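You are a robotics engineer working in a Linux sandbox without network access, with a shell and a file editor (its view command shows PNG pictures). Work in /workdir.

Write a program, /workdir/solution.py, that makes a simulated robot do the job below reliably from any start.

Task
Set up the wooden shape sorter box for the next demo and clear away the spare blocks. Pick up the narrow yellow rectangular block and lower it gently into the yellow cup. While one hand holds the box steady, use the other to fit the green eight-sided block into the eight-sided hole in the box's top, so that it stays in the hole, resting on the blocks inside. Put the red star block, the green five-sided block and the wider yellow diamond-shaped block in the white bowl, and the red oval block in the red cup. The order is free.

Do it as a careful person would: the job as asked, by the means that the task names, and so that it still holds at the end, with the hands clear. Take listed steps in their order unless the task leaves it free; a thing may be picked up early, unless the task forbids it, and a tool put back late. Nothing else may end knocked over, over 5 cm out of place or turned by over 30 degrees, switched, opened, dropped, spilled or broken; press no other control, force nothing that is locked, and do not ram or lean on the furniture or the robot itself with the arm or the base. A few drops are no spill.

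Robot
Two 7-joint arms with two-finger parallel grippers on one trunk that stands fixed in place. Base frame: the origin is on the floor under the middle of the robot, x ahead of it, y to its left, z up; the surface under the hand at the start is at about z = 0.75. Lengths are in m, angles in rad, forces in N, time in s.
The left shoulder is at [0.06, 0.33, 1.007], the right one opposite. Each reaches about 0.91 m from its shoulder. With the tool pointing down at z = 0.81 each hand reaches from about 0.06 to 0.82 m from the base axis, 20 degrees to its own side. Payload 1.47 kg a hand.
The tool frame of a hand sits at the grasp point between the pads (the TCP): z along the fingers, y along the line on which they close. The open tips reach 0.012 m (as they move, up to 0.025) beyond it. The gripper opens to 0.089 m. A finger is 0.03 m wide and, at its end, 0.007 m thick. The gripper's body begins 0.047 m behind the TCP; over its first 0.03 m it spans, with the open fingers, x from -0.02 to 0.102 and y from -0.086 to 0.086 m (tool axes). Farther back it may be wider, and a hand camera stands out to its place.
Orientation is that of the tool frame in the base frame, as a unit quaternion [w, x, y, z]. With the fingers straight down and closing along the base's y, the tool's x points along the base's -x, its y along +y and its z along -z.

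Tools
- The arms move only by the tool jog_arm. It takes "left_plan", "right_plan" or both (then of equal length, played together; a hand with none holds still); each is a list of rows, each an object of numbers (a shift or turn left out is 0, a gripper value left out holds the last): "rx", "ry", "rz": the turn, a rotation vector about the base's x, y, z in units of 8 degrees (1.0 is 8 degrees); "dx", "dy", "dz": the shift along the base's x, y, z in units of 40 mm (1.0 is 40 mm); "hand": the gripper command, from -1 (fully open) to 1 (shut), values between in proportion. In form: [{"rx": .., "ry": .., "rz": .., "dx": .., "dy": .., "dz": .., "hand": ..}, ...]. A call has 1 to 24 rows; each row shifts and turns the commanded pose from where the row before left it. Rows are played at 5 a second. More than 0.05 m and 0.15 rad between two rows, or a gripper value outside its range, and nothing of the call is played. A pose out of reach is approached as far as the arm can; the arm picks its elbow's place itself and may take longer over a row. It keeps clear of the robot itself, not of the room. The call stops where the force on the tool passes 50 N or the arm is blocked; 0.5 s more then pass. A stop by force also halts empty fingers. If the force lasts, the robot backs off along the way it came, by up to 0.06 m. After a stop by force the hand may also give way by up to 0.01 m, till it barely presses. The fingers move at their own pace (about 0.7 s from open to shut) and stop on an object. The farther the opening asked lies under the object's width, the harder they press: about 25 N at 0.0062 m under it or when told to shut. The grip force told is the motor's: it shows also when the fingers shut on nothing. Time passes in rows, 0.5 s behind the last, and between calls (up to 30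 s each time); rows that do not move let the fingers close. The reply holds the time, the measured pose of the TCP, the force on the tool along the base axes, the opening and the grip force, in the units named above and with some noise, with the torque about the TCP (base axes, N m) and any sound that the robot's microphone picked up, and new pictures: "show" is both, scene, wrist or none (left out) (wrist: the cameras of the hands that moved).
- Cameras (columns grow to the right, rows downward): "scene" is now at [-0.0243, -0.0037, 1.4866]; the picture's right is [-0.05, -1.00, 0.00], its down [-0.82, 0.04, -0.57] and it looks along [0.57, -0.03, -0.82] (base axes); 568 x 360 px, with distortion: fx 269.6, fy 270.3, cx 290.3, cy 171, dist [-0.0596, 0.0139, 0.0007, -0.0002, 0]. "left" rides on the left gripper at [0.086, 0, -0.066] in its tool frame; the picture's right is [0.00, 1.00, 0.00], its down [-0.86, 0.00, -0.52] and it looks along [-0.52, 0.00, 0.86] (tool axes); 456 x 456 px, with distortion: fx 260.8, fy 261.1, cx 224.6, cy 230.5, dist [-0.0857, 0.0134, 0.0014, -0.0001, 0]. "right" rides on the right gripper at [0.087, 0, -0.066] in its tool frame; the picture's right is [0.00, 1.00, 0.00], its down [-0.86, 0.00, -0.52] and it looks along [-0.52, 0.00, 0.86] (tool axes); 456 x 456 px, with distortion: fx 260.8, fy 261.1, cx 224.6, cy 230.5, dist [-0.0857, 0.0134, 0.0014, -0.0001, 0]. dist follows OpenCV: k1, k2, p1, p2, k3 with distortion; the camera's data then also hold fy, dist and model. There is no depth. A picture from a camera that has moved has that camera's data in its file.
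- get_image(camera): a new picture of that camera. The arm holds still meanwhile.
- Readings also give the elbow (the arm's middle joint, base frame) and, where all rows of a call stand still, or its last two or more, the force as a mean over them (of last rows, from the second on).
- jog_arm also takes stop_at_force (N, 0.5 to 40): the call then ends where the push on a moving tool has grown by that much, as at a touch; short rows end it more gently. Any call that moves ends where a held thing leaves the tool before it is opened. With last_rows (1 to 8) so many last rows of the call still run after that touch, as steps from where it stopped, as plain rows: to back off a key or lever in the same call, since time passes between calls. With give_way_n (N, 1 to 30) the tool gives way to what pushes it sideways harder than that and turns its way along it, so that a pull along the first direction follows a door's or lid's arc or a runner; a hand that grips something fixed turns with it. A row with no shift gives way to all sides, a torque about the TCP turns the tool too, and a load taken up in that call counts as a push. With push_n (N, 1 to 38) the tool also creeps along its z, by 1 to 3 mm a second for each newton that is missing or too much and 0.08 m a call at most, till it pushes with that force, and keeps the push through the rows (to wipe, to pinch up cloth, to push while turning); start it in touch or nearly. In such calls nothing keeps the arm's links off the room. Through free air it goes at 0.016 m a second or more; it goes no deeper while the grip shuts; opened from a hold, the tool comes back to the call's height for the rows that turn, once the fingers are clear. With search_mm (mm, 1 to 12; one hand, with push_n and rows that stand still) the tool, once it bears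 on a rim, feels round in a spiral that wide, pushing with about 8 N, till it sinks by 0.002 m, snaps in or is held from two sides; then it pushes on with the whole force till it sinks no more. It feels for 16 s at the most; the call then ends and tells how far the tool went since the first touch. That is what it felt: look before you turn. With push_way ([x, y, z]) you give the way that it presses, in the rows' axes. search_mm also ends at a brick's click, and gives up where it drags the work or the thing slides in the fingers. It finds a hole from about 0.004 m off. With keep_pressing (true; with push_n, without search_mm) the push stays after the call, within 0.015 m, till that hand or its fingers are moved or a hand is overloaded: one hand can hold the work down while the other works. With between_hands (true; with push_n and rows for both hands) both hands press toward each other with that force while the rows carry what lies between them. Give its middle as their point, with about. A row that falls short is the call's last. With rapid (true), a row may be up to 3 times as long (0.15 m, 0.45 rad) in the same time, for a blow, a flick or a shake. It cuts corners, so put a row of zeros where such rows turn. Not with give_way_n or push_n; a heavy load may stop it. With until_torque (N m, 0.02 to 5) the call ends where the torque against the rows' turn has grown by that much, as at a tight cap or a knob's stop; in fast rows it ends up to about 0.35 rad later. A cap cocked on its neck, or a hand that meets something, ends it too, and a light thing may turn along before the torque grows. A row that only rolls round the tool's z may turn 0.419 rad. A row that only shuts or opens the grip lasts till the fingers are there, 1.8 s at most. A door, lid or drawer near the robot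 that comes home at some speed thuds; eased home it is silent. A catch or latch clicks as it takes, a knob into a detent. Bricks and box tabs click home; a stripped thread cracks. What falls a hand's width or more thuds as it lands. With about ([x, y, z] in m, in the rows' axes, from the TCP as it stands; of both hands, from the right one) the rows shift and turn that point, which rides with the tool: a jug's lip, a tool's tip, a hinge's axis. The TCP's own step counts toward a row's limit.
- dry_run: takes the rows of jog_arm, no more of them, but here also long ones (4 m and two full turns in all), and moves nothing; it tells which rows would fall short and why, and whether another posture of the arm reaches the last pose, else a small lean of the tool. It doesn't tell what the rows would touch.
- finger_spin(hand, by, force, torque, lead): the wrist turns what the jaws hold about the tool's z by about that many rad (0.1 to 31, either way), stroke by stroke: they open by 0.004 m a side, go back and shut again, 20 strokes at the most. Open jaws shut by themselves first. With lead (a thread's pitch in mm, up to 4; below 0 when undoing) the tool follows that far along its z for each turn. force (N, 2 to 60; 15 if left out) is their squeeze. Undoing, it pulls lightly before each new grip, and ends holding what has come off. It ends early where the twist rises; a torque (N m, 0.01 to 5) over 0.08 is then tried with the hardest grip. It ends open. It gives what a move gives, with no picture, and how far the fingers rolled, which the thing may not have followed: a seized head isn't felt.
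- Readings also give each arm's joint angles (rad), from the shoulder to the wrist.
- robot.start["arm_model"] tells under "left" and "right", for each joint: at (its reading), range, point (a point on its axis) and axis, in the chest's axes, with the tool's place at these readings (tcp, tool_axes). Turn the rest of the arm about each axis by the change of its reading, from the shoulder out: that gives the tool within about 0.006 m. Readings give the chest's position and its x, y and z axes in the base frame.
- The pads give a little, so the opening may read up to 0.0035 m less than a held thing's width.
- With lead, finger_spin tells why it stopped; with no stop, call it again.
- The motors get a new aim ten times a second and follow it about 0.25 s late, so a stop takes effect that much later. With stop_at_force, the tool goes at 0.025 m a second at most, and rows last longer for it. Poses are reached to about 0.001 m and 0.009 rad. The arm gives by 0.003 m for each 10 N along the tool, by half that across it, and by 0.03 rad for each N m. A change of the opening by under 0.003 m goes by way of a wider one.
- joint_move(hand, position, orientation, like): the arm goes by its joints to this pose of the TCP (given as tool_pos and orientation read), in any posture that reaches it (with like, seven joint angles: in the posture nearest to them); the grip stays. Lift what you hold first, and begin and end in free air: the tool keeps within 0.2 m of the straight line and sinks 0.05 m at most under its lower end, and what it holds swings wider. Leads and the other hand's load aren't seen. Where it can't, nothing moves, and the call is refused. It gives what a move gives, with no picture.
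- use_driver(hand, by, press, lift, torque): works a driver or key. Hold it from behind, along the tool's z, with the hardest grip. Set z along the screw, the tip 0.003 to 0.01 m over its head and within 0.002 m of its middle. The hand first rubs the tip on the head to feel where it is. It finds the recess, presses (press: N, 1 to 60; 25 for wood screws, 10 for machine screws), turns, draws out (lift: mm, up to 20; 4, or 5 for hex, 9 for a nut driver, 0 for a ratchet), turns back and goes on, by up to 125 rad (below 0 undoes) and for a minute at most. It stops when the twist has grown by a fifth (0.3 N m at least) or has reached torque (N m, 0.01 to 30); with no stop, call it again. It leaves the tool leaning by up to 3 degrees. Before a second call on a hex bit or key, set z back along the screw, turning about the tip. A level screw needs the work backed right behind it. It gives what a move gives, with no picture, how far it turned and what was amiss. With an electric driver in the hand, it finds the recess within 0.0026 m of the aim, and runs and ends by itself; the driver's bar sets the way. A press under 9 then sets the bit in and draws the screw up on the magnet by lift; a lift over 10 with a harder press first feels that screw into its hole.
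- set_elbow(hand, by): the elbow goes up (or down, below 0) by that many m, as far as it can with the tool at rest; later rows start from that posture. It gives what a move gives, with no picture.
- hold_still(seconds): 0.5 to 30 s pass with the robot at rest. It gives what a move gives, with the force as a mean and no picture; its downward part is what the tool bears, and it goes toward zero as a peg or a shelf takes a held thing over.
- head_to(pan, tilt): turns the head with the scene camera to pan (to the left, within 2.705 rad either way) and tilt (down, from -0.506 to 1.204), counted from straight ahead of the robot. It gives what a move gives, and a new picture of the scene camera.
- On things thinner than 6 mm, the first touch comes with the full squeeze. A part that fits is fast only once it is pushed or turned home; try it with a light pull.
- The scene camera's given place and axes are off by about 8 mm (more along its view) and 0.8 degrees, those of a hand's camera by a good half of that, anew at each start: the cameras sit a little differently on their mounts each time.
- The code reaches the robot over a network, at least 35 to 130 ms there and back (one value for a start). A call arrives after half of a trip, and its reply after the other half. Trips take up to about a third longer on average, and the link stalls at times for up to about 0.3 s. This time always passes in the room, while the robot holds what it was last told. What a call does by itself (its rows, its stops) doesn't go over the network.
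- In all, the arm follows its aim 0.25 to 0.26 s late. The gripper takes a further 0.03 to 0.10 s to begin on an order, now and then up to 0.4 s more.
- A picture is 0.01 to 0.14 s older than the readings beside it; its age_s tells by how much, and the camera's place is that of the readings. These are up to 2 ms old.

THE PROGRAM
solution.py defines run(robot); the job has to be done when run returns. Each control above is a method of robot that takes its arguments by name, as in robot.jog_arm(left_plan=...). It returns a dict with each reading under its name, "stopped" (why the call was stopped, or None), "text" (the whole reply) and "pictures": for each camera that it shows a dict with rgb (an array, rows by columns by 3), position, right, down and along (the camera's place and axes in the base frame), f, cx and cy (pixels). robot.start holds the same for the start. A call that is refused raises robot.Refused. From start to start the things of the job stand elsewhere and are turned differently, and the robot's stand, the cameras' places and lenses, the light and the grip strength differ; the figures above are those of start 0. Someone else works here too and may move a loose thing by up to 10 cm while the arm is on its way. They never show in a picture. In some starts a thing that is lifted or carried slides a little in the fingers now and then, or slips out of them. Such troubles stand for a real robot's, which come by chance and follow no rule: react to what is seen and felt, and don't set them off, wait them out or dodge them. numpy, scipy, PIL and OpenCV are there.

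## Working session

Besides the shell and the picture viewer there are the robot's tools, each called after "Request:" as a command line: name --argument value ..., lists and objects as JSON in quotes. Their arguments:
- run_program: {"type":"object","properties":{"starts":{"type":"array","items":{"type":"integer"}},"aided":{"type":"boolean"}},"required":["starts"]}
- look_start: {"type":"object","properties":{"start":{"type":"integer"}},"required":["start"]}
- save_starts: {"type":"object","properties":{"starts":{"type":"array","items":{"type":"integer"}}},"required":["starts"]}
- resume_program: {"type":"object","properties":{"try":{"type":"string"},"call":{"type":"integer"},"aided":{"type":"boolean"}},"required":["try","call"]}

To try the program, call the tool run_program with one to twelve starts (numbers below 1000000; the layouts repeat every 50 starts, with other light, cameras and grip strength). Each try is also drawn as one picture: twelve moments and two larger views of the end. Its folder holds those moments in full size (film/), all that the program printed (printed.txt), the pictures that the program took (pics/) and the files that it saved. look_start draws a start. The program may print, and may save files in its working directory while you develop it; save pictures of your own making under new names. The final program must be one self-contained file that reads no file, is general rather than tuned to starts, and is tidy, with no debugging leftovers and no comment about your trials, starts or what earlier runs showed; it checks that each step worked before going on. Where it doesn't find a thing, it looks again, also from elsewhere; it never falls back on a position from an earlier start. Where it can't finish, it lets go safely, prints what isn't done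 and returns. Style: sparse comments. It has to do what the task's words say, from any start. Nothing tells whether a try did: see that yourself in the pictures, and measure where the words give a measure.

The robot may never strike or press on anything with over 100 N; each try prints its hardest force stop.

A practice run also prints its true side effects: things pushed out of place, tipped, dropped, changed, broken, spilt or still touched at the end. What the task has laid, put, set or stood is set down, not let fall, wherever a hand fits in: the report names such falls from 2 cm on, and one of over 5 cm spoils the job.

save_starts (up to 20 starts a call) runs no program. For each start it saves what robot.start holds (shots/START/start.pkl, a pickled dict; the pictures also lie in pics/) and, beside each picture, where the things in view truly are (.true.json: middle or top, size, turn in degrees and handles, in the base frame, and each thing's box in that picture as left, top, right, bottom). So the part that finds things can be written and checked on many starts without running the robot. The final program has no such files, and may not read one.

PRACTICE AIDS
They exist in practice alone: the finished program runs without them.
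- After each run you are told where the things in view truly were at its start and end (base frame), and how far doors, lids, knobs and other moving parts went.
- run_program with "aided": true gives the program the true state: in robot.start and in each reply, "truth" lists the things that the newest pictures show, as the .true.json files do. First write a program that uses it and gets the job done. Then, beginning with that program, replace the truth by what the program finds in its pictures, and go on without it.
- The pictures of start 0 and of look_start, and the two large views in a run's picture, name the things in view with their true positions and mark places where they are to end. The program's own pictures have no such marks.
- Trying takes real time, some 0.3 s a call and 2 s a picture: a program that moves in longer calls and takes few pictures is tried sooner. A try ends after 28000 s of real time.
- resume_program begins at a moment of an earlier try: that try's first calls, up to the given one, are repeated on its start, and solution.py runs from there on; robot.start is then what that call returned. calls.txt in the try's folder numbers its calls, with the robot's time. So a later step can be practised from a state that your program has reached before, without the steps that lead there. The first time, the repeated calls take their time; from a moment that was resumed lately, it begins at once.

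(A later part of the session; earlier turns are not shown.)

```bash
cd /workdir && cat src/d_world.py src/e_arm.py
```

```text
# ---------------------------------------------------------------- what stands where

class World:
    """The things as last seen. A thing that is not where it was is forgotten till a picture shows it again.

    done: the blocks in their goals, kept in the goal's frame so that they move with it."""

    def __init__(self):
        self.things, self.done, self.held, self.last_seen = {}, {}, None, {}

    def missing(self):
        return [name for name in SHAPES if name not in {*self.things, *self.done, self.held}]

    def contents(self, goal):
        holder = self.things.get(goal)
        return [Thing(name, holder.to_base(block.centre), holder.axes @ block.axes)
                for name, block in self.done.items() if holder and GOALS[name] == goal]

    def obstacles(self):
        return [*self.things.values(), *self.contents("bowl"), *self.contents("box")]

    def stow(self, block):
        holder = self.things[GOALS[block.name]]
        self.things.pop(block.name, None)
        self.done[block.name] = Thing(block.name, holder.to_own(block.centre), holder.axes.T @ block.axes)

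    def holder_of(self, block):
        """The vessel that a block is in, or the box that it is on or in."""
        holders = (self.things[name] for name in ("box", *VESSELS) if name in self.things)
        return next((holder for holder in holders if holder.beside(block.centre) < 0), None)

    def in_goal(self, block):
        holder = self.holder_of(block)
        return bool(holder) and holder.name == GOALS[block.name] and block.bottom < holder.top - 0.02

    def in_front(self, view, thing):
        """The things that may hide part of a thing."""
        def distance(other):
            return norm(other.centre[:2] - view.origin[:2])

        holder = self.holder_of(thing) if thing.name in GOALS else None
        if holder and holder.name == "box":
            return []
        others = [other for other in self.obstacles() if other.name != thing.name and other is not holder]
        if thing.name == "box":
            return [other for other in others if other.top > BOX_TOP]
        return [other for other in others if distance(other) < distance(thing) and thing.beside(other.centre) > 0]

    def see(self, view):
        self.last_seen.update({name: thing.centre for name, thing in self.things.items()})
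        for name in SHAPES:
            if name in self.things:
                self.check(view, self.things[name])
            if name in self.missing() and name not in GOALS:
                view.hide([self.things["box"]] if "box" in self.things else [])
                found = find_box(view) if name == "box" else find_vessel(view, name)
                if found and found.sure:
                    self.things[name] = found
        for colour in {SHAPES[name].colour for name in self.missing() if name in GOALS}:
            self.find_blocks(view, colour)

    def check(self, view, thing):
        view.hide(self.in_front(view, thing))
        shown, spread = view.shown(thing), view.spread(thing.centre)
        if shown < (0.6 if thing.name in GOALS else 0.35):
            return
        holder = self.holder_of(thing) if thing.name in GOALS else None
        fit = best_of(refine(view, start, TILTING if holder and holder.name == "bowl" else ON_LEVEL)
                      for start in (thing, slide(view, thing, thing.spread + spread)))
        if thing.name in GOALS and shown > 0.8 and spread < 0.005 < thing.spread:
            del self.things[thing.name]
            self.identify(view, thing.shape.colour, [(fit.centre if fit.sure else thing.centre, holder)])
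        elif fit.sure:
            if spread < 1.25 * thing.spread or norm(fit.centre - thing.centre) > 0.6 * (spread + thing.spread):
                self.things[thing.name] = fit
        elif shown > (0.85 if thing.name in GOALS else 0.5) and spread < max(0.008, 1.25 * thing.spread):
            if spread < 0.006 or view.filled(thing) < 0.4:
                del self.things[thing.name]

    def find_blocks(self, view, colour):
        """Looks for blocks in the patches of a colour that no known thing explains."""
        known = [thing.corners for thing in self.obstacles() if thing.shape.colour == colour]
        explained = view.hands | view.silhouette(known, 4)
        box = self.things.get("box")
        if box:
            top = box.corners[:4]
            explained |= view.silhouette([box.corners], 2) & ~view.silhouette([np.r_[top, top + 0.04 * UP]])
            explained |= view.silhouette([box.to_base(at_height(hole, box.shape.height / 2)) for hole in HOLES], 1)
        holders = [self.things[name] for name in ("box", *VESSELS) if name in self.things]
        for pixel, area in find_patches((view.masks[colour] > 0) & ~explained):
            places = []
            for holder in [None, *holders]:
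                place = view.on_level(pixel, (holder.floor(holder.centre) if holder else TABLE) + 0.024)
                if holder:
                    borne = holder.beside(place) < 0.005
                else:
                    borne = all(other.beside(place) > 0 for other in holders)
                within = 0.15 < place[0] < 1.0 and abs(place[1]) < 0.62
                if borne and within and 0.00015 < area / view.scale(place) ** 2 < 0.005:
                    places.append((place, holder))
            self.identify(view, colour, places)

    def identify(self, view, colour, places):
        """Names the block of a colour at one of the places; of two claims to a name, the clearer one keeps it."""
        names = [name for name in GOALS if SHAPES[name].colour == colour and name not in {*self.done, self.held}]
        free = [name for name in names if name not in self.things]
        fits = []
        for (place, holder), name in itertools.product(places, names if free else []):
            level = holder.floor(place) if holder else TABLE
            view.hide(self.in_front(view, Thing.resting(name, place, level=level)))
            fit = fit_block(view, name, place, level, TILTING if holder and holder.name == "bowl" else ON_LEVEL)
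            taken = any(other.beside(fit.centre) < 0 for other in self.obstacles() if other.name in GOALS)
            if fit.sure and view.shown(fit) > 0.6 and not taken:
                fits.append(fit)
        for fit in sorted(fits, key=lambda thing: -thing.score):
            rival = self.things.get(fit.name)
            if rival and fit.score - 30 * fit.spread < rival.score - 30 * rival.spread:
                continue
            if rival:
                self.things[free[0]] = Thing(free[0], rival.centre, rival.axes, 0.0, 0.012)
            self.things[fit.name] = fit
            return

    def find_in_goal(self, view, name):
        """A block as a picture shows it in its goal, if it does."""
        goal = self.things[GOALS[name]]
        inner = view.into(goal)
        if goal.name == "box":
            hole = goal.to_base(at_height(HOLE, 0))
            tries = (Thing.resting(name, hole, goal.axes, SEAT + up) for up in np.arange(0, 0.037, 0.003))
            fit = best_of(refine(inner, block, 0.1 * ON_LEVEL) for block in tries)
        elif goal.name == "bowl":
            patches = find_patches((view.masks[SHAPES[name].colour] > 0) & ~inner.blind)
            pixel, area = max(patches, key=lambda patch: patch[1], default=(None, 0))
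            if area / view.scale(goal.centre) ** 2 < 0.0003:
                return None
            place = view.on_level(pixel, TABLE + 0.038)
            level = goal.floor(place) + 0.003
            fit = fit_block(inner, name, place, level, TILTING)
            return fit if fit.sure else Thing.resting(name, place, level=level)
        else:
            fit = fit_block(inner, name, goal.centre, goal.floor(goal.centre))
        return fit if fit.sure else None

    def review(self, view, goal):
        """Notes where the blocks in a goal have come to rest; one that isn't seen there is missing again."""
        for block in self.contents(goal):
            found = self.find_in_goal(view, block.name)
            if found:
                self.stow(found)
            else:
                self.last_seen[block.name] = block.centre
                del self.done[block.name]


# ---------------------------------------------------------------- the arms
# A pose is [x, y, z, yaw, lean x, lean y]: the tool points down with its camera toward yaw, then leans.

SHOULDER = {"left": np.array([0.06, 0.33, 1.007]), "right": np.array([0.06, -0.33, 1.007])}
UPPER_ARM, FOREARM, WRIST_OFFSET, HAND_LENGTH = 0.2977, 0.3512, 0.076, 0.247
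WIDEST, GRASP_PLAY, RELEASE_PLAY, LEAST_PLAY = 0.089, 0.016, 0.005, 0.0033
RISE = np.array([0.0, 0.0, 1.0, 0.0, 0.0, 0.0])
BOX_CORNERS = np.array(list(itertools.product((0, 1), repeat=3)))


class Setback(Exception):
    """A step did not go as planned."""


def tool_axes(poses):
    return turn(np.cross(at_height(poses[..., 4:], 0), UP)) @ about_z(poses[..., 3]) * [1, -1, -1]


def poses_from(side, positions, axes, roll=0.0):
    """Poses whose yaw lies within half a turn of the arm's own bearing plus roll."""
    z = axes[..., 2]
    lean = unit(z[..., :2]) * np.arccos(np.clip(-z[..., 2:], -1, 1))
    yaw = bearing((turn(np.cross(UP, at_height(lean, 0))) @ axes)[..., 0])
    near = bearing(positions - HAND_LENGTH * z - SHOULDER[side]) + roll
    return np.concatenate([positions, (near + wrap(yaw - near))[..., None], lean], -1)


def posture(side, poses):
    """The span from shoulder to wrist, the wrist's bend, the hand's roll and the arm's joints, with the elbow up."""
    x, _, z = np.moveaxis(tool_axes(poses), -1, 0)
    flange = poses[..., :3] - HAND_LENGTH * z - SHOULDER[side]
    out = unit(flange - dot(flange, z)[..., None] * z)
    wrist = flange - WRIST_OFFSET * out
    span = norm(wrist)
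    fold = np.arccos(np.clip((span ** 2 + FOREARM ** 2 - UPPER_ARM ** 2) / (2 * span * FOREARM), -1, 1))
    slope = (np.arcsin(wrist[..., 2] / span) - fold)[..., None]
    from_elbow, forearm = (np.cos(s) * unit(at_height(wrist, 0)) + np.sin(s) * UP for s in (slope, slope - 0.22))
    roll = np.arctan2(dot(np.cross(x, forearm), z), dot(forearm, x))
    joints = np.array([0 * wrist, wrist - FOREARM * from_elbow, wrist, flange, flange + 0.08 * z]) + SHOULDER[side]
    return span, dot(forearm, out), np.maximum(np.abs(roll), np.abs(poses[..., 3] - bearing(flange))), joints


def strain(side, poses):
    """How hard poses are on an arm; infinite where it can't take them."""
    span, bend, roll, _ = posture(side, poses)
    cost = (excess(span, 0.61, 0.03) + excess(span, 0.28, -0.06) + excess(bend, 0.55, -0.25)
            + excess(roll, 0, 3) + excess(roll, 2, 0.5))
    return np.where((span < 0.644) & (span > 0.18) & (bend > 0.15) & (roll < 2.7), cost, np.inf)


def within_reach(side, pose):
    """The pose, leaning outward as far as the arm needs to reach it."""
    pose = np.array(pose, float)
    while posture(side, pose)[0] > 0.642 and norm(pose[4:]) < 1.1:
        pose[4:] += 0.02 * unit((pose[:3] - SHOULDER[side])[:2])
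    return pose


def tip_length(opening):
    return np.sqrt(0.055 ** 2 - (opening / 2 - 0.0095) ** 2) - 0.0305


def fingers_edge(axes):
    """The way from the tool's middle to where its shut fingertips would touch a level surface."""
    return tip_length(0) * axes[..., 2] - 0.015 * np.clip(axes[..., 2:, 0] / 0.1, -1, 1) * axes[..., 0]


def gripper_boxes(opening):
    """Low and high corners of boxes round the fingers (six), their links (two), the body, camera and wrist."""
    w, t = opening / 2, tip_length(opening)
    finger = np.array([[(-0.015, w, t - 0.018), (0.015, w + 0.007, t)],
                       [(-0.015, w, t - 0.04), (0.015, w + 0.0115, t - 0.018)],
                       [(-0.017, w, t - 0.054), (0.017, w + 0.02, t - 0.04)],
                       [(-0.019, 0.6 * w, -0.077), (0.019, w + 0.042, t - 0.054)]])
    both = np.stack([finger, np.sort(finger * [1, -1, 1], 1)], 1).reshape(-1, 2, 3)
    return np.r_[both, [[(-0.04, -0.06, -0.15), (0.04, 0.06, -0.07)], [(0.02, -0.045, -0.12), (0.105, 0.045, -0.047)],
                        [(-0.045, -0.045, -0.3), (0.045, 0.045, -0.15)]]]


def gripper_points(opening):
    """Points on the edges of the gripper's boxes, and the room that each should keep."""
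    points, margins = [], []
    for i, (low, high) in enumerate(gripper_boxes(opening)):
        counts = np.ceil((high - low) / ([0.015, 0.02, 0.006] if i < 6 else 0.03)).astype(int) + 1
        grid = np.array(list(itertools.product(*(np.linspace(0, 1, n) for n in counts))))
        grid = grid[(grid % 1 == 0).sum(1) >= 2]
        points.append(low + grid * (high - low))
        margins.append(np.full(len(grid), 0.0 if i < 6 else 0.008))
    return np.concatenate(points), np.concatenate(margins)


def carry_to(poses, points):
    """Points of the tool frame in the base frame, for each pose."""
    return points @ np.swapaxes(tool_axes(poses), -1, -2) + poses[..., None, :3]


def arm_balls(side, poses, opening):
    """The centres and radii of balls that fill an arm and its gripper, for each pose."""
    w, joints = opening / 2, posture(side, poses)[3]
    half = np.array([(0, w + 0.004, 0.012, 0.016), (0, w + 0.006, -0.012, 0.017), (0, w + 0.018, -0.04, 0.027),
                     (0, w + 0.018, -0.065, 0.027), (0, 0.022, -0.095, 0.046), (0, 0.022, -0.13, 0.046),
                     (0.07, 0.015, -0.08, 0.042)])
    gripper = np.r_[half, half * [1, -1, 1, 1]]
    links = np.concatenate([np.linspace(a, b, n + 1, axis=-2)[..., 1:, :]
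                            for a, b, n in zip(joints, joints[1:], (5, 7, 1, 2))], -2)
    return np.concatenate([carry_to(poses, gripper[:, :3]), links], -2), np.r_[gripper[:, 3], np.full(15, 0.06)]


def room_between(first, second):
    """The least gap between two sets of balls."""
    gaps = norm(first[0][..., None, :] - second[0][..., None, :, :]) - first[1][:, None] - second[1]
    return gaps.min((-1, -2))


def waypoints(route, step):
    """Poses along a route, at most step apart."""
    poses = [route[0]]
    for a, b in zip(route, route[1:]):
        count = int(np.ceil(max(norm((b - a)[:3]) / step, norm((b - a)[3:]) / 0.13, 1e-6)))
        poses += list(np.linspace(a, b, count + 1)[1:])
    return np.array(poses)


def finger_edges(opening):
    """Points and directions of the open fingertips' outline, as the hand's own camera sees it."""
    w, t = opening / 2, tip_length(opening) - 0.0014
    starts = np.array([(0.015, 0.0072, -0.014), (0.015, 0.0066, 0), (0.012, -0.0005, -0.0003), (-0.0137, -0.0005, -0.004)])
    ends = np.array([(0.015, 0.0072, -0.002), (0.015, 0.002, 0), (-0.012, -0.0005, -0.0003), (-0.0137, -0.0005, -0.03)])
    starts, ends = starts + [0, w, t], ends + [0, w, t]
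    return along_lines(np.r_[starts, ends * [1, -1, 1]], np.r_[ends, starts * [1, -1, 1]], 0.0015)[:2]


class Hand:
    """One arm with its gripper and camera.

    held: the block that it holds, in the tool frame; grasp: how it took that; aim: the pose that it is making for."""

    def __init__(self, robot, side):
        self.robot, self.side, self.sign = robot, side, 1 if side == "left" else -1
        self.mount, self.held, self.grasp, self.aim = np.zeros(6), None, None, np.zeros(6)
        self.seeming = np.zeros(3)
        self.read(robot.start)

    def read(self, reply):
        def reading(name):
            return np.array(reply[f"{self.side}_{name}"], float)

        self.axes = Rotation.from_quat(np.roll(reading("orientation"), -1)).as_matrix()
        self.pose = poses_from(self.side, reading("tool_pos"), self.axes, self.sign * reading("joint angles")[6])
        self.opening, self.force = float(reading("opening")), reading("ft_force")

    def play(self, rows, **options):
        reply = self.robot.jog_arm(**{f"{self.side}_plan": rows}, **options)
        self.read(reply)
        if self.held and reply["stopped"]:
            self.read(self.robot.hold_still(seconds=0.5))
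        if self.held and self.opening < 0.015:
            self.held = None
            raise Setback("it slipped out of the fingers")
        return reply

    def move(self, route, step=0.04, **options):
        """Goes through the poses of a route; tells why it stopped short, if it did."""
        poses = waypoints([self.pose, *route], step)
        axes = tool_axes(poses)
        turns = Rotation.from_matrix(axes[1:] @ np.swapaxes(axes[:-1], 1, 2)).as_rotvec(degrees=True) / 8
        rows = [dict(zip(("dx", "dy", "dz", "rx", "ry", "rz"), map(float, row)))
                for row in np.c_[np.diff(poses[:, :3], axis=0) / 0.04, turns]]
        rows.append({"dz": 0.0})
        for first in range(0, len(rows), 24):
            stopped = self.play(rows[first:first + 24], **options)["stopped"]
            if stopped:
                return stopped
            if norm((self.pose - poses[:first + 25][-1])[:3]) > 0.025:
                raise Setback(f"the {self.side} arm fell short")
        return None

    def go(self, route, tolerance=0.005, step=0.04):
        """Goes through a route in free air, and corrects till the end is met."""
        for _ in range(5):
            stopped = self.move(route, step)
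            if stopped:
                raise Setback(f"the {self.side} arm was stopped: {stopped}")
            route = route[-1:]
            miss = norm((self.pose - route[0])[:3]) + 0.08 * norm((self.pose - route[0])[3:])
            if miss < tolerance:
                return
        if miss > tolerance + 0.003:
            raise Setback(f"the {self.side} arm fell short")

    def lower(self, pose, force, step=0.005):
        """Feels its way to a pose; tells whether it touched something first."""
        return self.move([pose], step, stop_at_force=force) is not None

    def grip(self, opening):
        if abs(opening - self.opening) > 0.002:
            self.play([{"hand": float(np.clip(1 - 2 * opening / WIDEST, -1, 1))}])
            self.play([{"dz": 0.0}])

    def release(self, play):
        """Opens just enough to let go; gives the block as it then stands."""
        block, self.held, self.grasp = self.carried(), None, None
        self.grip(self.opening + play)
        return block

    def hold(self, block):
        self.held = Thing(block.name, (block.centre - self.pose[:3]) @ self.axes, self.axes.T @ block.axes)

    def carried(self):
        return Thing(self.held.name, self.pose[:3] + self.axes @ self.held.centre, self.axes @ self.held.axes)

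    def regard(self, view, level=None):
        """Notes how the block sits in the fingers. While its level is known, that shows how far off it seems."""
        fit = fit_held(view, self.carried().moved(self.axes @ self.seeming), self.axes)
        if fit.sure:
            if level:
                ray = fit.centre - view.origin
                self.seeming = np.clip(ray * (fit.centre[2] - level) / ray[2], -0.005, 0.005) @ self.axes
            self.hold(fit.moved(-self.axes @ self.seeming))

    def parts(self):
        """The corners of the gripper's boxes, in the base frame."""
        return [carry_to(self.pose, low + BOX_CORNERS * (high - low)) for low, high in gripper_boxes(self.opening)]

    def snap(self):
        return self.play([{"dz": 0.0}], show="wrist")["pictures"][self.side]

    def calibrate(self, pictures):
        """Finds how the camera sits on its mount, from pictures of the open fingers; tells whether it could."""
        origin, axes = camera_pose(pictures[-1])
        light = cv2.GaussianBlur(np.max([picture["rgb"].mean(2) for picture in pictures], 0), (0, 0), 0.6)
        edges = finger_edges(self.opening)

        def model(mount):
            camera = Camera(pictures[0], (origin - self.pose[:3]) @ self.axes, self.axes.T @ axes, mount)
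            return camera.project_edges(*edges)

        def everywhere(pixels):
            return np.ones(pixels.shape[:-1], bool)

        right, down = rising_shift(light, everywhere, *model(np.zeros(6)), 21) / pictures[0]["f"]
        spread = np.array([0.004, 0.004, 0.01, 0.017, 0.017, 0.017])
        rough = np.array([-0.1 * right, -0.1 * down, 0, 0, 0, 0]) / spread
        mount, share = lock_on(light, everywhere, model, np.diag(spread), (8, 6, 4, 2, 1.5), rough)
        if share > 0.6:
            self.mount = mount
        return share > 0.8
```

```bash
cd /workdir && cat src/f_plan.py
```

```text
# ---------------------------------------------------------------- planning

LEANS = (0.0, 0.1, 0.2, 0.3, 0.42, 0.55, -0.2, -0.4)
TALL_GEAR = np.array([0.78, 0.47]), 0.19  # the bench's far left corner, which the hands keep away from
SIDE_GEAR = -0.45, TABLE + 0.09  # and its right end, which they keep above
HOLDS = np.array([(0.054, 0.052), (0.054, -0.052), (0.025, 0.054), (0.025, -0.054), (0.057, -0.025),
                  (-0.01, 0.059), (-0.04, 0.059)])  # solid places on the box's top, in its frame
FITTING_WAIT = 0.09  # how far over its seat the octagon waits for the other hand
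FREE_SPOTS = np.array(list(itertools.product(np.arange(0.42, 0.67, 0.04), np.arange(-0.28, 0.29, 0.04))))


class Plan:
    """A pose for a hand, with the block's pose there and its width between the pads.

    A grasp also tells how the block is to rest later, and whether it goes straight to its goal;
    a pose that steadies the box tells the fitting that it goes with."""

    def __init__(self, hand, pose, cost, block=None, width=0.0, rest=None, fitting=None):
        self.hand, self.pose, self.cost, self.block, self.width = hand, pose, cost, block, width
        self.rest, self.direct, self.fitting = rest, True, fitting

    def held(self):
        axes = tool_axes(self.pose)
        return Thing(self.block.name, (self.block.centre - self.pose[:3]) @ axes, axes.T @ self.block.axes)


def cheapest(plans):
    return min((plan for plan in plans if plan and plan.cost < np.inf), key=lambda plan: plan.cost, default=None)


def apart(a, b):
    return norm((a - b)[..., :3]) + 0.15 * norm((a - b)[..., 3:])


def near_gear(points):
    """What it costs that the gripper's points come near the bench's other gear."""
    beyond = np.minimum(SIDE_GEAR[0] - points[..., 1], SIDE_GEAR[1] - points[..., 2]).max(-1)
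    return excess(norm(points[..., :2] - TALL_GEAR[0]).min(-1), TALL_GEAR[1], -0.05) + excess(beyond, -0.01, 0.025)


def grasps_on(hand, block):
    """Grasps from above, and for a lying block those that let a quarter turn stand it up."""
    ways = [(way, lean, False) for way in block.shape.grips @ block.axes.T if abs(way[2]) < 0.17 for lean in LEANS]
    if not block.upright:
        ways.append((np.cross(UP, block.axes[:, 2]), -0.5, True))
    for (way, lean, erects), sign in itertools.product(ways, (1, -1)):
        way = sign * unit(at_height(way, 0))
        span = (block.corners - block.centre) @ way
        yaw = bearing(way) + QUARTER
        axes = tool_axes(np.r_[0, 0, 0, yaw, lean * heading(yaw)])
        middle = block.centre + way * (span.max() + span.min()) / 2
        if erects:
            tip = at_height(middle, max(middle[2] - 0.008, block.bottom + 0.0105))
        else:
            tip = at_height(middle, block.top) + axes[:, 2] * (0.017 if GOALS[block.name] == "bowl" else 0.014)
        pose = poses_from(hand.side, tip - axes[:, 2] * tip_length(np.ptp(span)), axes)
        end = -np.sign(block.axes[:, 2] @ axes[:, 2])
        rest = np.diag([1, end, end]) if erects or block.upright else block.axes
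        yield Plan(hand, pose, 5 * lean ** 2 + np.ptp(span) / 0.02, block, np.ptp(span), rest)


class Planner:
    def __init__(self, world, hands):
        self.world, self.hands, self.known = world, hands, {}

    def other(self, hand):
        return self.hands[hand is self.hands[0]]

    def crowding(self, poses, opening, held=None, skip=None):
        """What it costs that the gripper, and the block that it holds, come near to things."""
        local, margins = gripper_points(opening)
        own = np.ones(len(local), bool)
        if held:
            load = np.r_[held.corners, (held.corners + np.roll(held.corners, 1, 0)) / 2]
            local, margins = np.r_[local, load], np.r_[margins, np.zeros(len(load))]
            own = np.r_[own, np.zeros(len(load), bool)]
        points = carry_to(poses, local)
        over_table = (points[:, own, 2] - margins[own]).min(1) - TABLE
        cost = np.where(over_table < 0.001, np.inf, excess(over_table, 0.006, -0.006))
        for thing in self.world.obstacles():
            near = ((points[..., 2] < thing.top + 0.022)
                    & (norm(points[..., :2] - thing.centre[:2]) < thing.shape.radius + 0.05))
            if thing.name == skip or not near.any():
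                continue
            entered = (thing.beside(poses) < 0) & (thing.name not in GOALS)
            near &= own | ~entered[:, None]
            room = np.ones(near.shape)
            room[near] = thing.room(points[near], np.broadcast_to(entered[:, None], near.shape)[near])
            room = (room - margins).min(1) - (0.004 if thing.name in self.world.done else 0)
            cost += np.where(room < np.where(entered, -0.004, 0.001), np.inf, 3 * excess(room, 0.012, -0.012))
            cost += excess(room, 0.004, -0.003)
        return cost + near_gear(points[:, margins > 0])

    def costs(self, hand, poses, opening, held=None, skip=None):
        """The costs of coming straight down to poses; a hand is loath to give up its aim."""
        cost = np.maximum(strain(hand.side, poses), strain(hand.side, poses + 0.03 * RISE))
        able = cost < np.inf
        if able.any():
            cost[able] += self.crowding(poses[able], opening, held, skip)
        return cost - 1.5 * (apart(poses, hand.aim) < 0.018)

    def spots(self, name, goal):
        """Places in a goal, or else on the table, for a block, each with a cost; and the yaws to try there."""
        yaws = np.arange(24) * np.pi / 12
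        if goal is None:
            things = [thing for thing in self.world.obstacles() if thing.name != name]
            room = np.min([thing.beside(FREE_SPOTS) - 0.05 * (thing.name == "box") for thing in things], 0)
            home = self.world.things.get(GOALS[name])
            onward = min(norm(home.centre - at) for at in SHOULDER.values()) if home else np.inf
            far = [norm(FREE_SPOTS - at[:2]) for at in SHOULDER.values() if not home or norm(home.centre - at) <= onward]
            cost = excess(room, 0.1, -0.03) + excess(np.max(far, 0), 0.58, 0.08)
            best = np.argsort(cost)[:24]
            return FREE_SPOTS[best], cost[best], yaws[::2]
        if goal.name == "box":
            return goal.to_base(at_height([HOLE], 0))[:, :2], np.zeros(1), bearing(goal.axes[:, 0]) + yaws[::3]
        if goal.name != "bowl":
            offsets = np.r_[[[0, 0]], ring(8, 0.002), ring(12, 0.0045)]
            return goal.centre[:2] + offsets, excess(norm(offsets), 0, 0.006), yaws
        offsets = np.concatenate([ring(18, radius) for radius in (0.018, 0.025, 0.032, 0.04)])
        places, inside = goal.centre[:2] + offsets, self.world.contents("bowl")
        cost = ((norm(offsets) - (0.018 if len(inside) == 2 else 0.027)) / 0.012) ** 2
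        if len(inside) == 1:
            cost += norm(places - inside[0].centre[:2]) / 0.006 - 7
        return places, cost, yaws

    def placements(self, grasp, held, goal, avoid=()):
        """Ways to set a held block down in a goal, or on the table if that is None; the cheapest come first."""
        places, place_costs, yaws = self.spots(held.name, goal)
        place_costs = place_costs + sum(4 * np.exp(-(norm(places - spot[:2]) / 0.012) ** 2) for spot in avoid)
        i, j = np.divmod(np.arange(len(places) * len(yaws)), len(yaws))
        centres, axes = at_height(places[i], 0), (about_z(yaws) @ grasp.rest)[j]
        corners = held.shape.corners @ np.swapaxes(axes, 1, 2) + centres[:, None]
        level = TABLE if goal is None else SEAT if goal.name == "box" else goal.floor(corners)
        centres[:, 2] = (level - corners[..., 2]).max(1)
        tools = axes @ held.axes.T
        poses = poses_from(grasp.hand.side, centres - tools @ held.centre, tools)
        cost, clear = place_costs[i], 0.0
        if goal and goal.name == "box":
            if abs(grasp.rest[2, 2]) < 0.9:
                return
            tips = carry_to(poses, gripper_points(grasp.width)[0])[..., 2].min(1)
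            lift = np.maximum(BOX_TOP + 0.0015 - tips, 0)
            poses[:, 2], centres[:, 2], clear = poses[:, 2] + lift, centres[:, 2] + lift, 0.012
            cost = cost + excess(lift, 0.012, 0.005)
        elif goal:
            cost = cost + excess(centres[:, 2] + corners[..., 2].min(1), goal.floor(goal.centre), 0.015)
        cost = cost + self.costs(grasp.hand, poses + clear * RISE, grasp.width + RELEASE_PLAY, held, held.name)
        for k in np.argsort(cost)[:np.isfinite(cost).sum()]:
            yield Plan(grasp.hand, poses[k], cost[k], Thing(held.name, centres[k], axes[k]), grasp.width)

    def grasp(self, block, goal):
        """The best grasp on a block, given where it has to go; it may be one for setting it aside first."""
        known = self.known.setdefault((block.name, len(self.world.done), *(goal.centre // 0.02)), {})

        def onward(grasp, goal):
            key = (grasp.hand.side, goal is None, round(grasp.width, 3), *np.abs(grasp.held().axes[:, 2]).round(1),
                   *np.round([tool_axes(grasp.pose)[2, 0], grasp.rest[2, 2] ** 2], 2))
            if key not in known:
                plans = self.placements(grasp, grasp.held(), goal)
                fits = goal and goal.name == "box"
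                plan = self.steadying(plans, holds[self.other(grasp.hand)]) if fits else next(plans, None)
                known[key] = plan.cost if plan else np.inf
            return known[key]

        holds = {hand: self.holds(hand, goal) for hand in self.hands if goal.name == "box"}
        grasps = [grasp for hand in self.hands for grasp in grasps_on(hand, block)]
        for hand in self.hands:
            own = [grasp for grasp in grasps if grasp.hand is hand]
            for width in {round(grasp.width, 3) for grasp in own}:
                alike = [grasp for grasp in own if round(grasp.width, 3) == width]
                costs = self.costs(hand, np.array([grasp.pose for grasp in alike]), width + GRASP_PLAY, skip=block.name)
                for grasp, cost in zip(alike, costs):
                    grasp.cost += cost
        standing = Thing.resting(block.name, block.centre)
        eventual = min(onward(grasp, goal) for hand in self.hands for grasp in grasps_on(hand, standing))
        if eventual == np.inf:
            return None
        best = None
        for grasp in sorted(grasps, key=lambda plan: plan.cost):
            if grasp.cost + eventual >= (best.cost if best else np.inf):
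                break
            aside = eventual + (5 if abs(grasp.rest[2, 2]) > 0.9 else 9)
            grasp.direct = onward(grasp, goal) < aside or onward(grasp, goal) < aside + onward(grasp, None)
            grasp.cost += onward(grasp, goal) if grasp.direct else aside + onward(grasp, None)
            best = cheapest([best, grasp])
        return best

    def holds(self, hand, box):
        """The poses in which a shut hand can bear on the box's top, and their costs."""
        mark, way, lean, flip = np.array(list(itertools.product(
            range(len(HOLDS)), np.arange(24) * np.pi / 12, (0.35, 0.55, 0.75, 0.95, 1.15), (0, np.pi)))).T
        axes = tool_axes(np.c_[np.zeros((len(way), 3)), way + flip, lean[:, None] * heading(way)])
        touch = box.to_base(at_height(HOLDS, box.shape.height / 2))[mark.astype(int)]
        poses = poses_from(hand.side, touch - fingers_edge(axes), axes)
        # The wrist stays on its own side of the other arm.
        across = SHOULDER[self.other(hand).side]
        beside = -hand.sign * np.cross(poses[:, :3] - HAND_LENGTH * axes[..., 2] - across, unit(box.centre - across))[:, 2]
        poses, costs = poses[beside > 0.08], (excess(lean, 0.55, 0.5) + excess(beside, 0.17, -0.06))[beside > 0.08]
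        costs += self.costs(hand, poses + 0.012 * RISE, 0.0)
        return poses[costs < 6], costs[costs < 6]

    def steadying(self, fittings, holds):
        """The best of the ways to fit the octagon, with the hold on the box that goes best with it."""
        pairs, (poses, costs) = [], holds
        for fitting in fittings if len(poses) else []:
            fitter, hand = fitting.hand, self.other(fitting.hand)
            there = arm_balls(hand.side, poses, 0.0)
            room = np.min([room_between(there, arm_balls(fitter.side, fitting.pose + up * RISE, fitting.width))
                           for up in (0, FITTING_WAIT)], 0)
            total = np.where(room > 0.01, fitting.cost + costs + 5 * excess(room, 0.055, -0.04), np.inf)
            pairs.append(Plan(hand, poses[total.argmin()], total.min(), fitting=fitting))
        return cheapest(pairs)

    def route(self, hand, goal):
        """A way to a goal, over all that stands near it or may have been moved there, and round the other arm."""
        other, routes = self.other(hand), []
        other_arm = arm_balls(other.side, other.pose, other.opening)
        local = np.r_[gripper_points(hand.opening)[0], hand.held.corners if hand.held else np.zeros((0, 3))]
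        middle, aside = (hand.pose + goal) / 2, np.array([0, 0.14 * hand.sign, 0, 0, 0, 0])
        drawn_back = np.r_[min(middle[0], 0.42), np.clip(middle[1], -0.3, 0.25), middle[2:]]
        for via in ([], [drawn_back], [goal + aside], [hand.pose + aside]):
            swept = carry_to(waypoints([hand.pose, *via, goal], 0.04) * (1 - RISE), local)
            tops = [thing.top for thing in self.world.obstacles() if thing.beside(swept[:, ::5]).min() < 0.1]
            tops.append(TABLE + 0.062 if "box" in self.world.things else BOX_TOP + 0.04)
            lowest = max(tops) + 0.025 - swept[..., 2].min()
            for height in np.maximum(sorted((hand.pose[2], goal[2]), reverse=True), lowest):
                route = [within_reach(hand.side, np.r_[pose[:2], height, pose[3:]]) for pose in (hand.pose, *via, goal)]
                poses = waypoints([hand.pose, *route, goal], 0.03)
                room = room_between(arm_balls(hand.side, poses, hand.opening), other_arm)
                cost = 5 * excess(room, 0.055, -0.04).max() + near_gear(carry_to(poses, local)).max()
                if room.min() > min(0.005, room[0] - 0.002):
                    routes.append((cost + 0.3 * len(via) + 0.01 * len(routes), route + [goal]))
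        if not routes:
            raise Setback("the other arm is in the way")
        return min(routes, key=lambda entry: entry[0])[1]
```

```bash
cd /workdir && cat src/g_job.py
```

```text
# ---------------------------------------------------------------- the job

PARKED = {"left": np.array([0.28, 0.5, 1.1, 0.5, 0, 0]), "right": np.array([0.28, -0.5, 1.1, -0.5, 0, 0])}
LOOKOUTS = {"left": [(0.42, 0.22, 1.12, 0, 0.3, 0), (0.58, 0.08, 1.12, 0, 0.3, 0), (0.58, 0.08, 1.1, 0, 0.65, 0)],
            "right": [(0.42, -0.24, 1.12, 0, 0.3, 0), (0.6, -0.26, 1.12, 0, 0.3, 0), (0.58, -0.2, 1.1, 0, 0.65, 0)]}
MORE_LOOKOUTS = {"left": [(0.33, 0.05, 1.05, 0, 0.3, 0), (0.45, 0.36, 1.05, -0.5, 0.3, -0.1),
                          (0.7, 0.12, 1.05, -0.4, 0.45, -0.1), (0.52, 0.0, 1.03, 0, 0.4, 0)],
                 "right": [(0.33, -0.12, 1.03, 0.3, 0.3, 0), (0.45, -0.45, 1.03, 0, 0.3, 0),
                           (0.72, -0.38, 1.03, 0, 0.45, 0), (0.72, -0.1, 1.03, 0.3, 0.45, 0.1)]}


def lookout(hand, place, height=1.03):
    """A pose that has the hand's camera right over a place."""
    yaw = bearing(place[:2] - SHOULDER[hand.side][:2])
    return within_reach(hand.side, np.r_[place[:2] - 0.06 * heading(yaw), height, yaw, 0.3 * heading(yaw)])


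class Job:
    def __init__(self, robot):
        self.robot, self.world = robot, World()
        self.hands = [Hand(robot, "left"), Hand(robot, "right")]
        self.planner = Planner(self.world, self.hands)
        self.troubles, self.laid = (Setback, robot.Refused), set()

    def run(self):
        for hand in self.hands:
            self.park(hand)
        for hand in self.hands:
            self.survey(hand)
        for name in list(GOALS) * 2:
            if name not in self.world.done:
                self.transfer(name)

    def finish(self):
        self.put_away()
        for hand in self.hands * 2:
            try:
                self.park(hand)
            except self.troubles as trouble:
                print(f"The {hand.side} hand was not parked: {trouble}.")
        for name, goal in GOALS.items():
            if name not in self.world.done:
                print(f"Not done: the {name} block is not in the {goal}.")

    # -------------------------------------------------------- moving and looking

    def carrier(self):
        return next((hand for hand in self.hands if hand.held), None)

    def travel(self, hand, goal, tolerance=0.005):
        goal = within_reach(hand.side, goal)
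        route = self.planner.route(hand, goal) if apart(hand.pose * (1 - RISE), goal * (1 - RISE)) > 0.02 else [goal]
        hand.go(route, tolerance, 0.03 if hand.held else 0.04)

    def rise(self, hand, height):
        hand.go([within_reach(hand.side, hand.pose + height * RISE)], step=0.02)

    def park(self, hand):
        if apart(hand.pose, PARKED[hand.side]) > 0.02:
            self.travel(hand, PARKED[hand.side], 0.015)

    def bring(self, hand, pose):
        self.park(self.planner.other(hand))
        self.travel(hand, pose)

    def look(self, hand, level=None):
        """Takes a picture from a hand, and notes how that holds its block and what stands where."""
        view = View(hand.snap(), hand.mount)
        if hand.held:
            hand.regard(view, level)
        carried = [self.carrier().carried().corners] if self.carrier() else []
        view.blind = view.hands = view.silhouette(hand.parts()[:8] + self.planner.other(hand).parts() + carried, 3)
        self.world.see(view)
        return view

    def survey(self, hand):
        """A first look over the bench, whose pictures also serve to calibrate the hand's camera."""
        hand.grip(WIDEST)
        pictures, parts = [], []
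        for pose in LOOKOUTS[hand.side] + MORE_LOOKOUTS[hand.side]:
            self.bring(hand, pose)
            pictures.append(hand.snap())
            parts.append(hand.parts()[:8])
            if len(pictures) >= len(LOOKOUTS[hand.side]) and hand.calibrate(pictures):
                break
        for picture, fingers in zip(pictures, parts):
            self.world.see(View(picture, hand.mount, fingers))

    def nearest_hand(self, place):
        def effort(hand):
            return norm(place - SHOULDER[hand.side]) + 0.3 * norm(place - hand.pose[:3])

        return self.carrier() or min(self.hands, key=effort)

    def look_into(self, name, hand=None):
        """A picture from right above a vessel, or at a slant onto the box."""
        for _ in range(3):
            place = self.find(name).centre
            hand = hand or self.nearest_hand(place)
            aside = np.array([0, 0.1 * hand.sign, 0]) * (name == "box")
            self.bring(hand, lookout(hand, place + aside, self.find(name).top + 0.14))
            view = self.look(hand)
            if name in self.world.things and norm(self.world.things[name].centre - place) < 0.02:
                return view
        raise Setback(f"the {name} did not keep still")

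    def vantages(self, name):
        """Hands and poses from which to look for a thing: first round its last place, then all over the bench."""
        near = self.world.last_seen.get(name)
        if near is not None:
            hand = self.nearest_hand(near)
            for offset in np.r_[[[0, 0]], ring(3, 0.13)]:
                yield hand, lookout(hand, np.clip(near[:2] + offset, [0.33, -0.5], [0.8, 0.33]), 1.05)
        for table in (LOOKOUTS, MORE_LOOKOUTS):
            for hand in [self.carrier()] if self.carrier() else self.hands:
                yield from ((hand, pose) for pose in table[hand.side])

    def find(self, name):
        for count, (hand, pose) in enumerate(self.vantages(name)):
            if name in GOALS and name not in self.world.things and count == 1:
                found = self.world.find_in_goal(self.look_into(GOALS[name]), name)
                if found:
                    self.world.things.setdefault(name, found)
            if name in self.world.things:
                break
            self.bring(hand, pose)
            self.look(hand)
        if name not in self.world.things:
            raise Setback(f"the {name} was not found")
        return self.world.things[name]

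    def approach(self, make_plan, heights):
        """Brings a hand down over its planned pose in stages, looking and planning anew at each."""
        stage = 0
        for looks in range(11):
            plan = make_plan()
            if not plan:
                return None
            hand, hand.aim = plan.hand, plan.pose
            miss = apart(hand.pose, within_reach(hand.side, plan.pose + heights[stage] * RISE))
            if miss > 0.025 or not looks:
                stage = 0
            elif stage < len(heights) - 1:
                stage += 1
            elif miss < 0.01:
                return plan
            self.bring(hand, plan.pose + heights[stage] * RISE)
            if not hand.held:
                hand.grip(plan.width + GRASP_PLAY)
            self.look(hand)
        raise Setback("the target did not keep still")

    # -------------------------------------------------------- the steps

    def transfer(self, name):
        """Takes a block to its goal, by way of the table where one grasp won't do."""
        failures, tried = 0, []
        for _ in range(14):
            hand = self.carrier()
            try:
                if not hand:
                    self.pick(name)
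                elif hand.held.name != name or not hand.grasp.direct:
                    self.set_down(hand, None, tried)
                elif name == "octagon":
                    self.fit(hand)
                else:
                    self.set_down(hand, GOALS[name], tried)
            except self.troubles as trouble:
                print(f"{name}: {trouble}.")
                failures += 1
                if hand and failures % 3 == 0:
                    hand.grasp.direct = False
                self.regroup()
            if name in self.world.done or failures > 6:
                break
        self.put_away()

    def regroup(self):
        """After a setback the hands draw clear, and whatever fell comes to rest."""
        for hand in sorted(self.hands, key=lambda each: each.held is None):
            if hand.pose[2] < 1.0:
                with contextlib.suppress(*self.troubles):
                    hand.move([within_reach(hand.side, hand.pose + 0.06 * RISE)], 0.01)
            if hand.grasp and not hand.held:
                self.world.last_seen[self.world.held] = at_height(hand.pose, TABLE)
                self.world.held = hand.grasp = None
        self.robot.hold_still(seconds=1.5)

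    def put_away(self):
        """Sets a block that is still held down on the table."""
        tried = []
        for _ in range(3):
            try:
                if self.carrier():
                    self.set_down(self.carrier(), None, tried)
            except self.troubles:
                self.regroup()

    def pick(self, name):
        """Grasps a block and lifts it, unless it proves to be in its goal already."""
        def make_plan():
            block = self.find(name)
            plan = self.planner.grasp(block, self.world.things.get(goal.name, goal))
            if self.world.in_goal(block) and (name in self.laid or not plan):
                self.world.stow(block)
                return None
            if not plan:
                raise Setback("no grasp has room")
            return plan

        goal = self.find(GOALS[name])
        grasp = self.approach(make_plan, (0.085, 0.03))
        if not grasp:
            return
        hand = grasp.hand
        hand.move([grasp.pose + 0.022 * RISE], 0.01)
        if hand.lower(grasp.pose, 5) and hand.pose[2] > grasp.pose[2] + 0.003:
            raise Setback("the fingers met something")
        hand.grip(0.0)
        if not -0.009 < hand.opening - grasp.width < 0.004:
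            hand.grip(max(hand.opening, grasp.width) + GRASP_PLAY)
            raise Setback("the fingers did not close on it")
        hand.hold(self.world.things.pop(name))
        hand.grasp, self.world.held = grasp, name
        self.laid.discard(name)
        self.look(hand, grasp.block.centre[2])
        self.rise(hand, 0.06)

    def let_go(self, hand, goal):
        """Opens the fingers, and notes the block as being in its goal or on the table."""
        block, self.world.held = hand.release(LEAST_PLAY if goal in CUPS else RELEASE_PLAY + 0.001), None
        if goal:
            self.world.stow(block)
            self.laid.add(block.name)
        else:
            self.world.things[block.name] = Thing.resting(block.name, block.centre, block.axes)

    def set_down(self, hand, goal, tried):
        """Lowers the held block into a vessel, or onto the table if goal is None, and lets go."""
        def make_plan():
            plan = next(self.planner.placements(hand.grasp, hand.held, goal and self.find(goal), tried), None)
            if not plan:
                hand.grasp.direct = False
                raise Setback("there is no room to set it down")
            return plan

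        rim = SHAPES[goal].height if goal else 0.02
        plan = self.approach(make_plan, (rim + 0.06, rim + 0.018))
        hand.move([plan.pose + (rim + 0.004) * RISE], 0.01)
        inward = np.zeros(6)
        if goal:
            inward[:2] = 0.003 * unit(self.world.things[goal].centre - plan.block.centre)[:2]
        for attempt in range(3):
            pose = plan.pose + attempt * inward
            if not hand.lower(pose + 0.008 * RISE, 4 + attempt):
                hand.lower(pose - 0.01 * RISE, 3, 0.0015)
            if hand.pose[2] < pose[2] + 0.008 + 0.002 * attempt:
                break
        else:
            tried.append(plan.block.centre)
            raise Setback("it met something on the way down")
        self.let_go(hand, goal)
        if goal in CUPS:
            self.slip_out(hand, self.world.things[goal])
        self.rise(hand, rim + 0.02)
        if goal:
            self.world.review(self.look_into(goal, hand), goal)

    def slip_out(self, hand, cup):
        """Begins to lift the fingers. If the cup clings to them, it is set back and the block let go of a little higher."""
        opening = hand.opening
        for _ in range(3):
            start = hand.pose
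            hand.move([start + 0.01 * RISE], 0.005)
            view = View(hand.snap(), hand.mount, hand.parts()[:8])
            if refine(view, cup).score > refine(view, cup.moved((hand.pose - start)[:3])).score:
                return
            hand.lower(start, 4)
            hand.grip(0.0)
            hand.move([start + 0.004 * RISE])
            hand.grip(opening)

    def fit(self, hand):
        """Seats the octagon in its hole while the other hand holds the box down."""
        helper = self.planner.other(hand)

        def fittings():
            plans = list(self.planner.placements(hand.grasp, hand.held, self.find("box")))
            if not plans:
                hand.grasp.direct = False
                raise Setback("the hole can't be reached with this grasp")
            return plans

        def make_plan():
            nonlocal steadying
            steadying = self.planner.steadying(fittings(), self.planner.holds(helper, self.find("box")))
            if not steadying:
                hand.grasp.direct = False
                raise Setback("the hands have no room together")
            return steadying.fitting

        def look_again(fitting):
            self.look(hand)
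            plan = min(fittings(), key=lambda each: apart(each.pose, fitting.pose))
            if apart(plan.pose, fitting.pose) > 0.012:
                raise Setback("the box or the block has moved")
            return plan

        steadying = None
        fitting = self.approach(make_plan, (FITTING_WAIT,))
        helper.grip(0.0)
        self.travel(helper, steadying.pose + 0.025 * RISE, 0.003)
        fitting = look_again(fitting)
        self.press(helper, steadying.pose)
        for height in (0.035, 0.014):
            hand.move([fitting.pose + (BOX_TOP - fitting.block.bottom + height) * RISE], 0.01)
            fitting = look_again(fitting)
        hand.move([fitting.pose + (BOX_TOP - fitting.block.bottom + 0.005) * RISE], 0.005)
        if hand.lower(fitting.pose, 4, 0.002) and hand.pose[2] > fitting.pose[2] + 0.004:
            hand.play([{"dz": 0.0}], push_n=8, push_way=[0, 0, -1], search_mm=5)
            if hand.pose[2] > fitting.pose[2] + 0.005:
                raise Setback("it did not go into the hole")
            hand.move([hand.pose + 0.003 * RISE])
        self.let_go(hand, "box")
        for _ in range(3):
            self.rise(hand, BOX_TOP + 0.07 - hand.pose[2])
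            self.world.review(self.look(hand), "box")
            stuck = [block for block in self.world.contents("box") if block.bottom > SEAT + 0.006]
            if not stuck:
                break
            self.push_home(hand, stuck[0])
        self.rise(helper, 0.03)

    def push_home(self, hand, block):
        """Presses lightly on a block that has stuck in its hole."""
        opening = hand.opening
        hand.grip(0.0)
        pose = np.r_[at_height(block.centre, SEAT + block.shape.height) - fingers_edge(hand.axes), hand.pose[3:]]
        hand.go([np.r_[pose[:2], hand.pose[2:]]])
        hand.lower(pose, 10, 0.003)
        self.rise(hand, 0.03)
        hand.grip(opening)

    def press(self, hand, pose):
        """Bears down on the box's top, and keeps doing so."""
        if not hand.lower(pose - 0.008 * RISE, 4, 0.002) or abs(hand.pose[2] - pose[2]) > 0.008:
            raise Setback("the box's top was not where it was seen")
        hand.play([{"dz": 0.0}] * 6, push_n=10, push_way=[0, 0, -1], keep_pressing=True)


def run(robot):
    job = Job(robot)
    try:
        job.run()
    except job.troubles as trouble:
        print(f"Stopped: {trouble}.")
    job.finish()
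```

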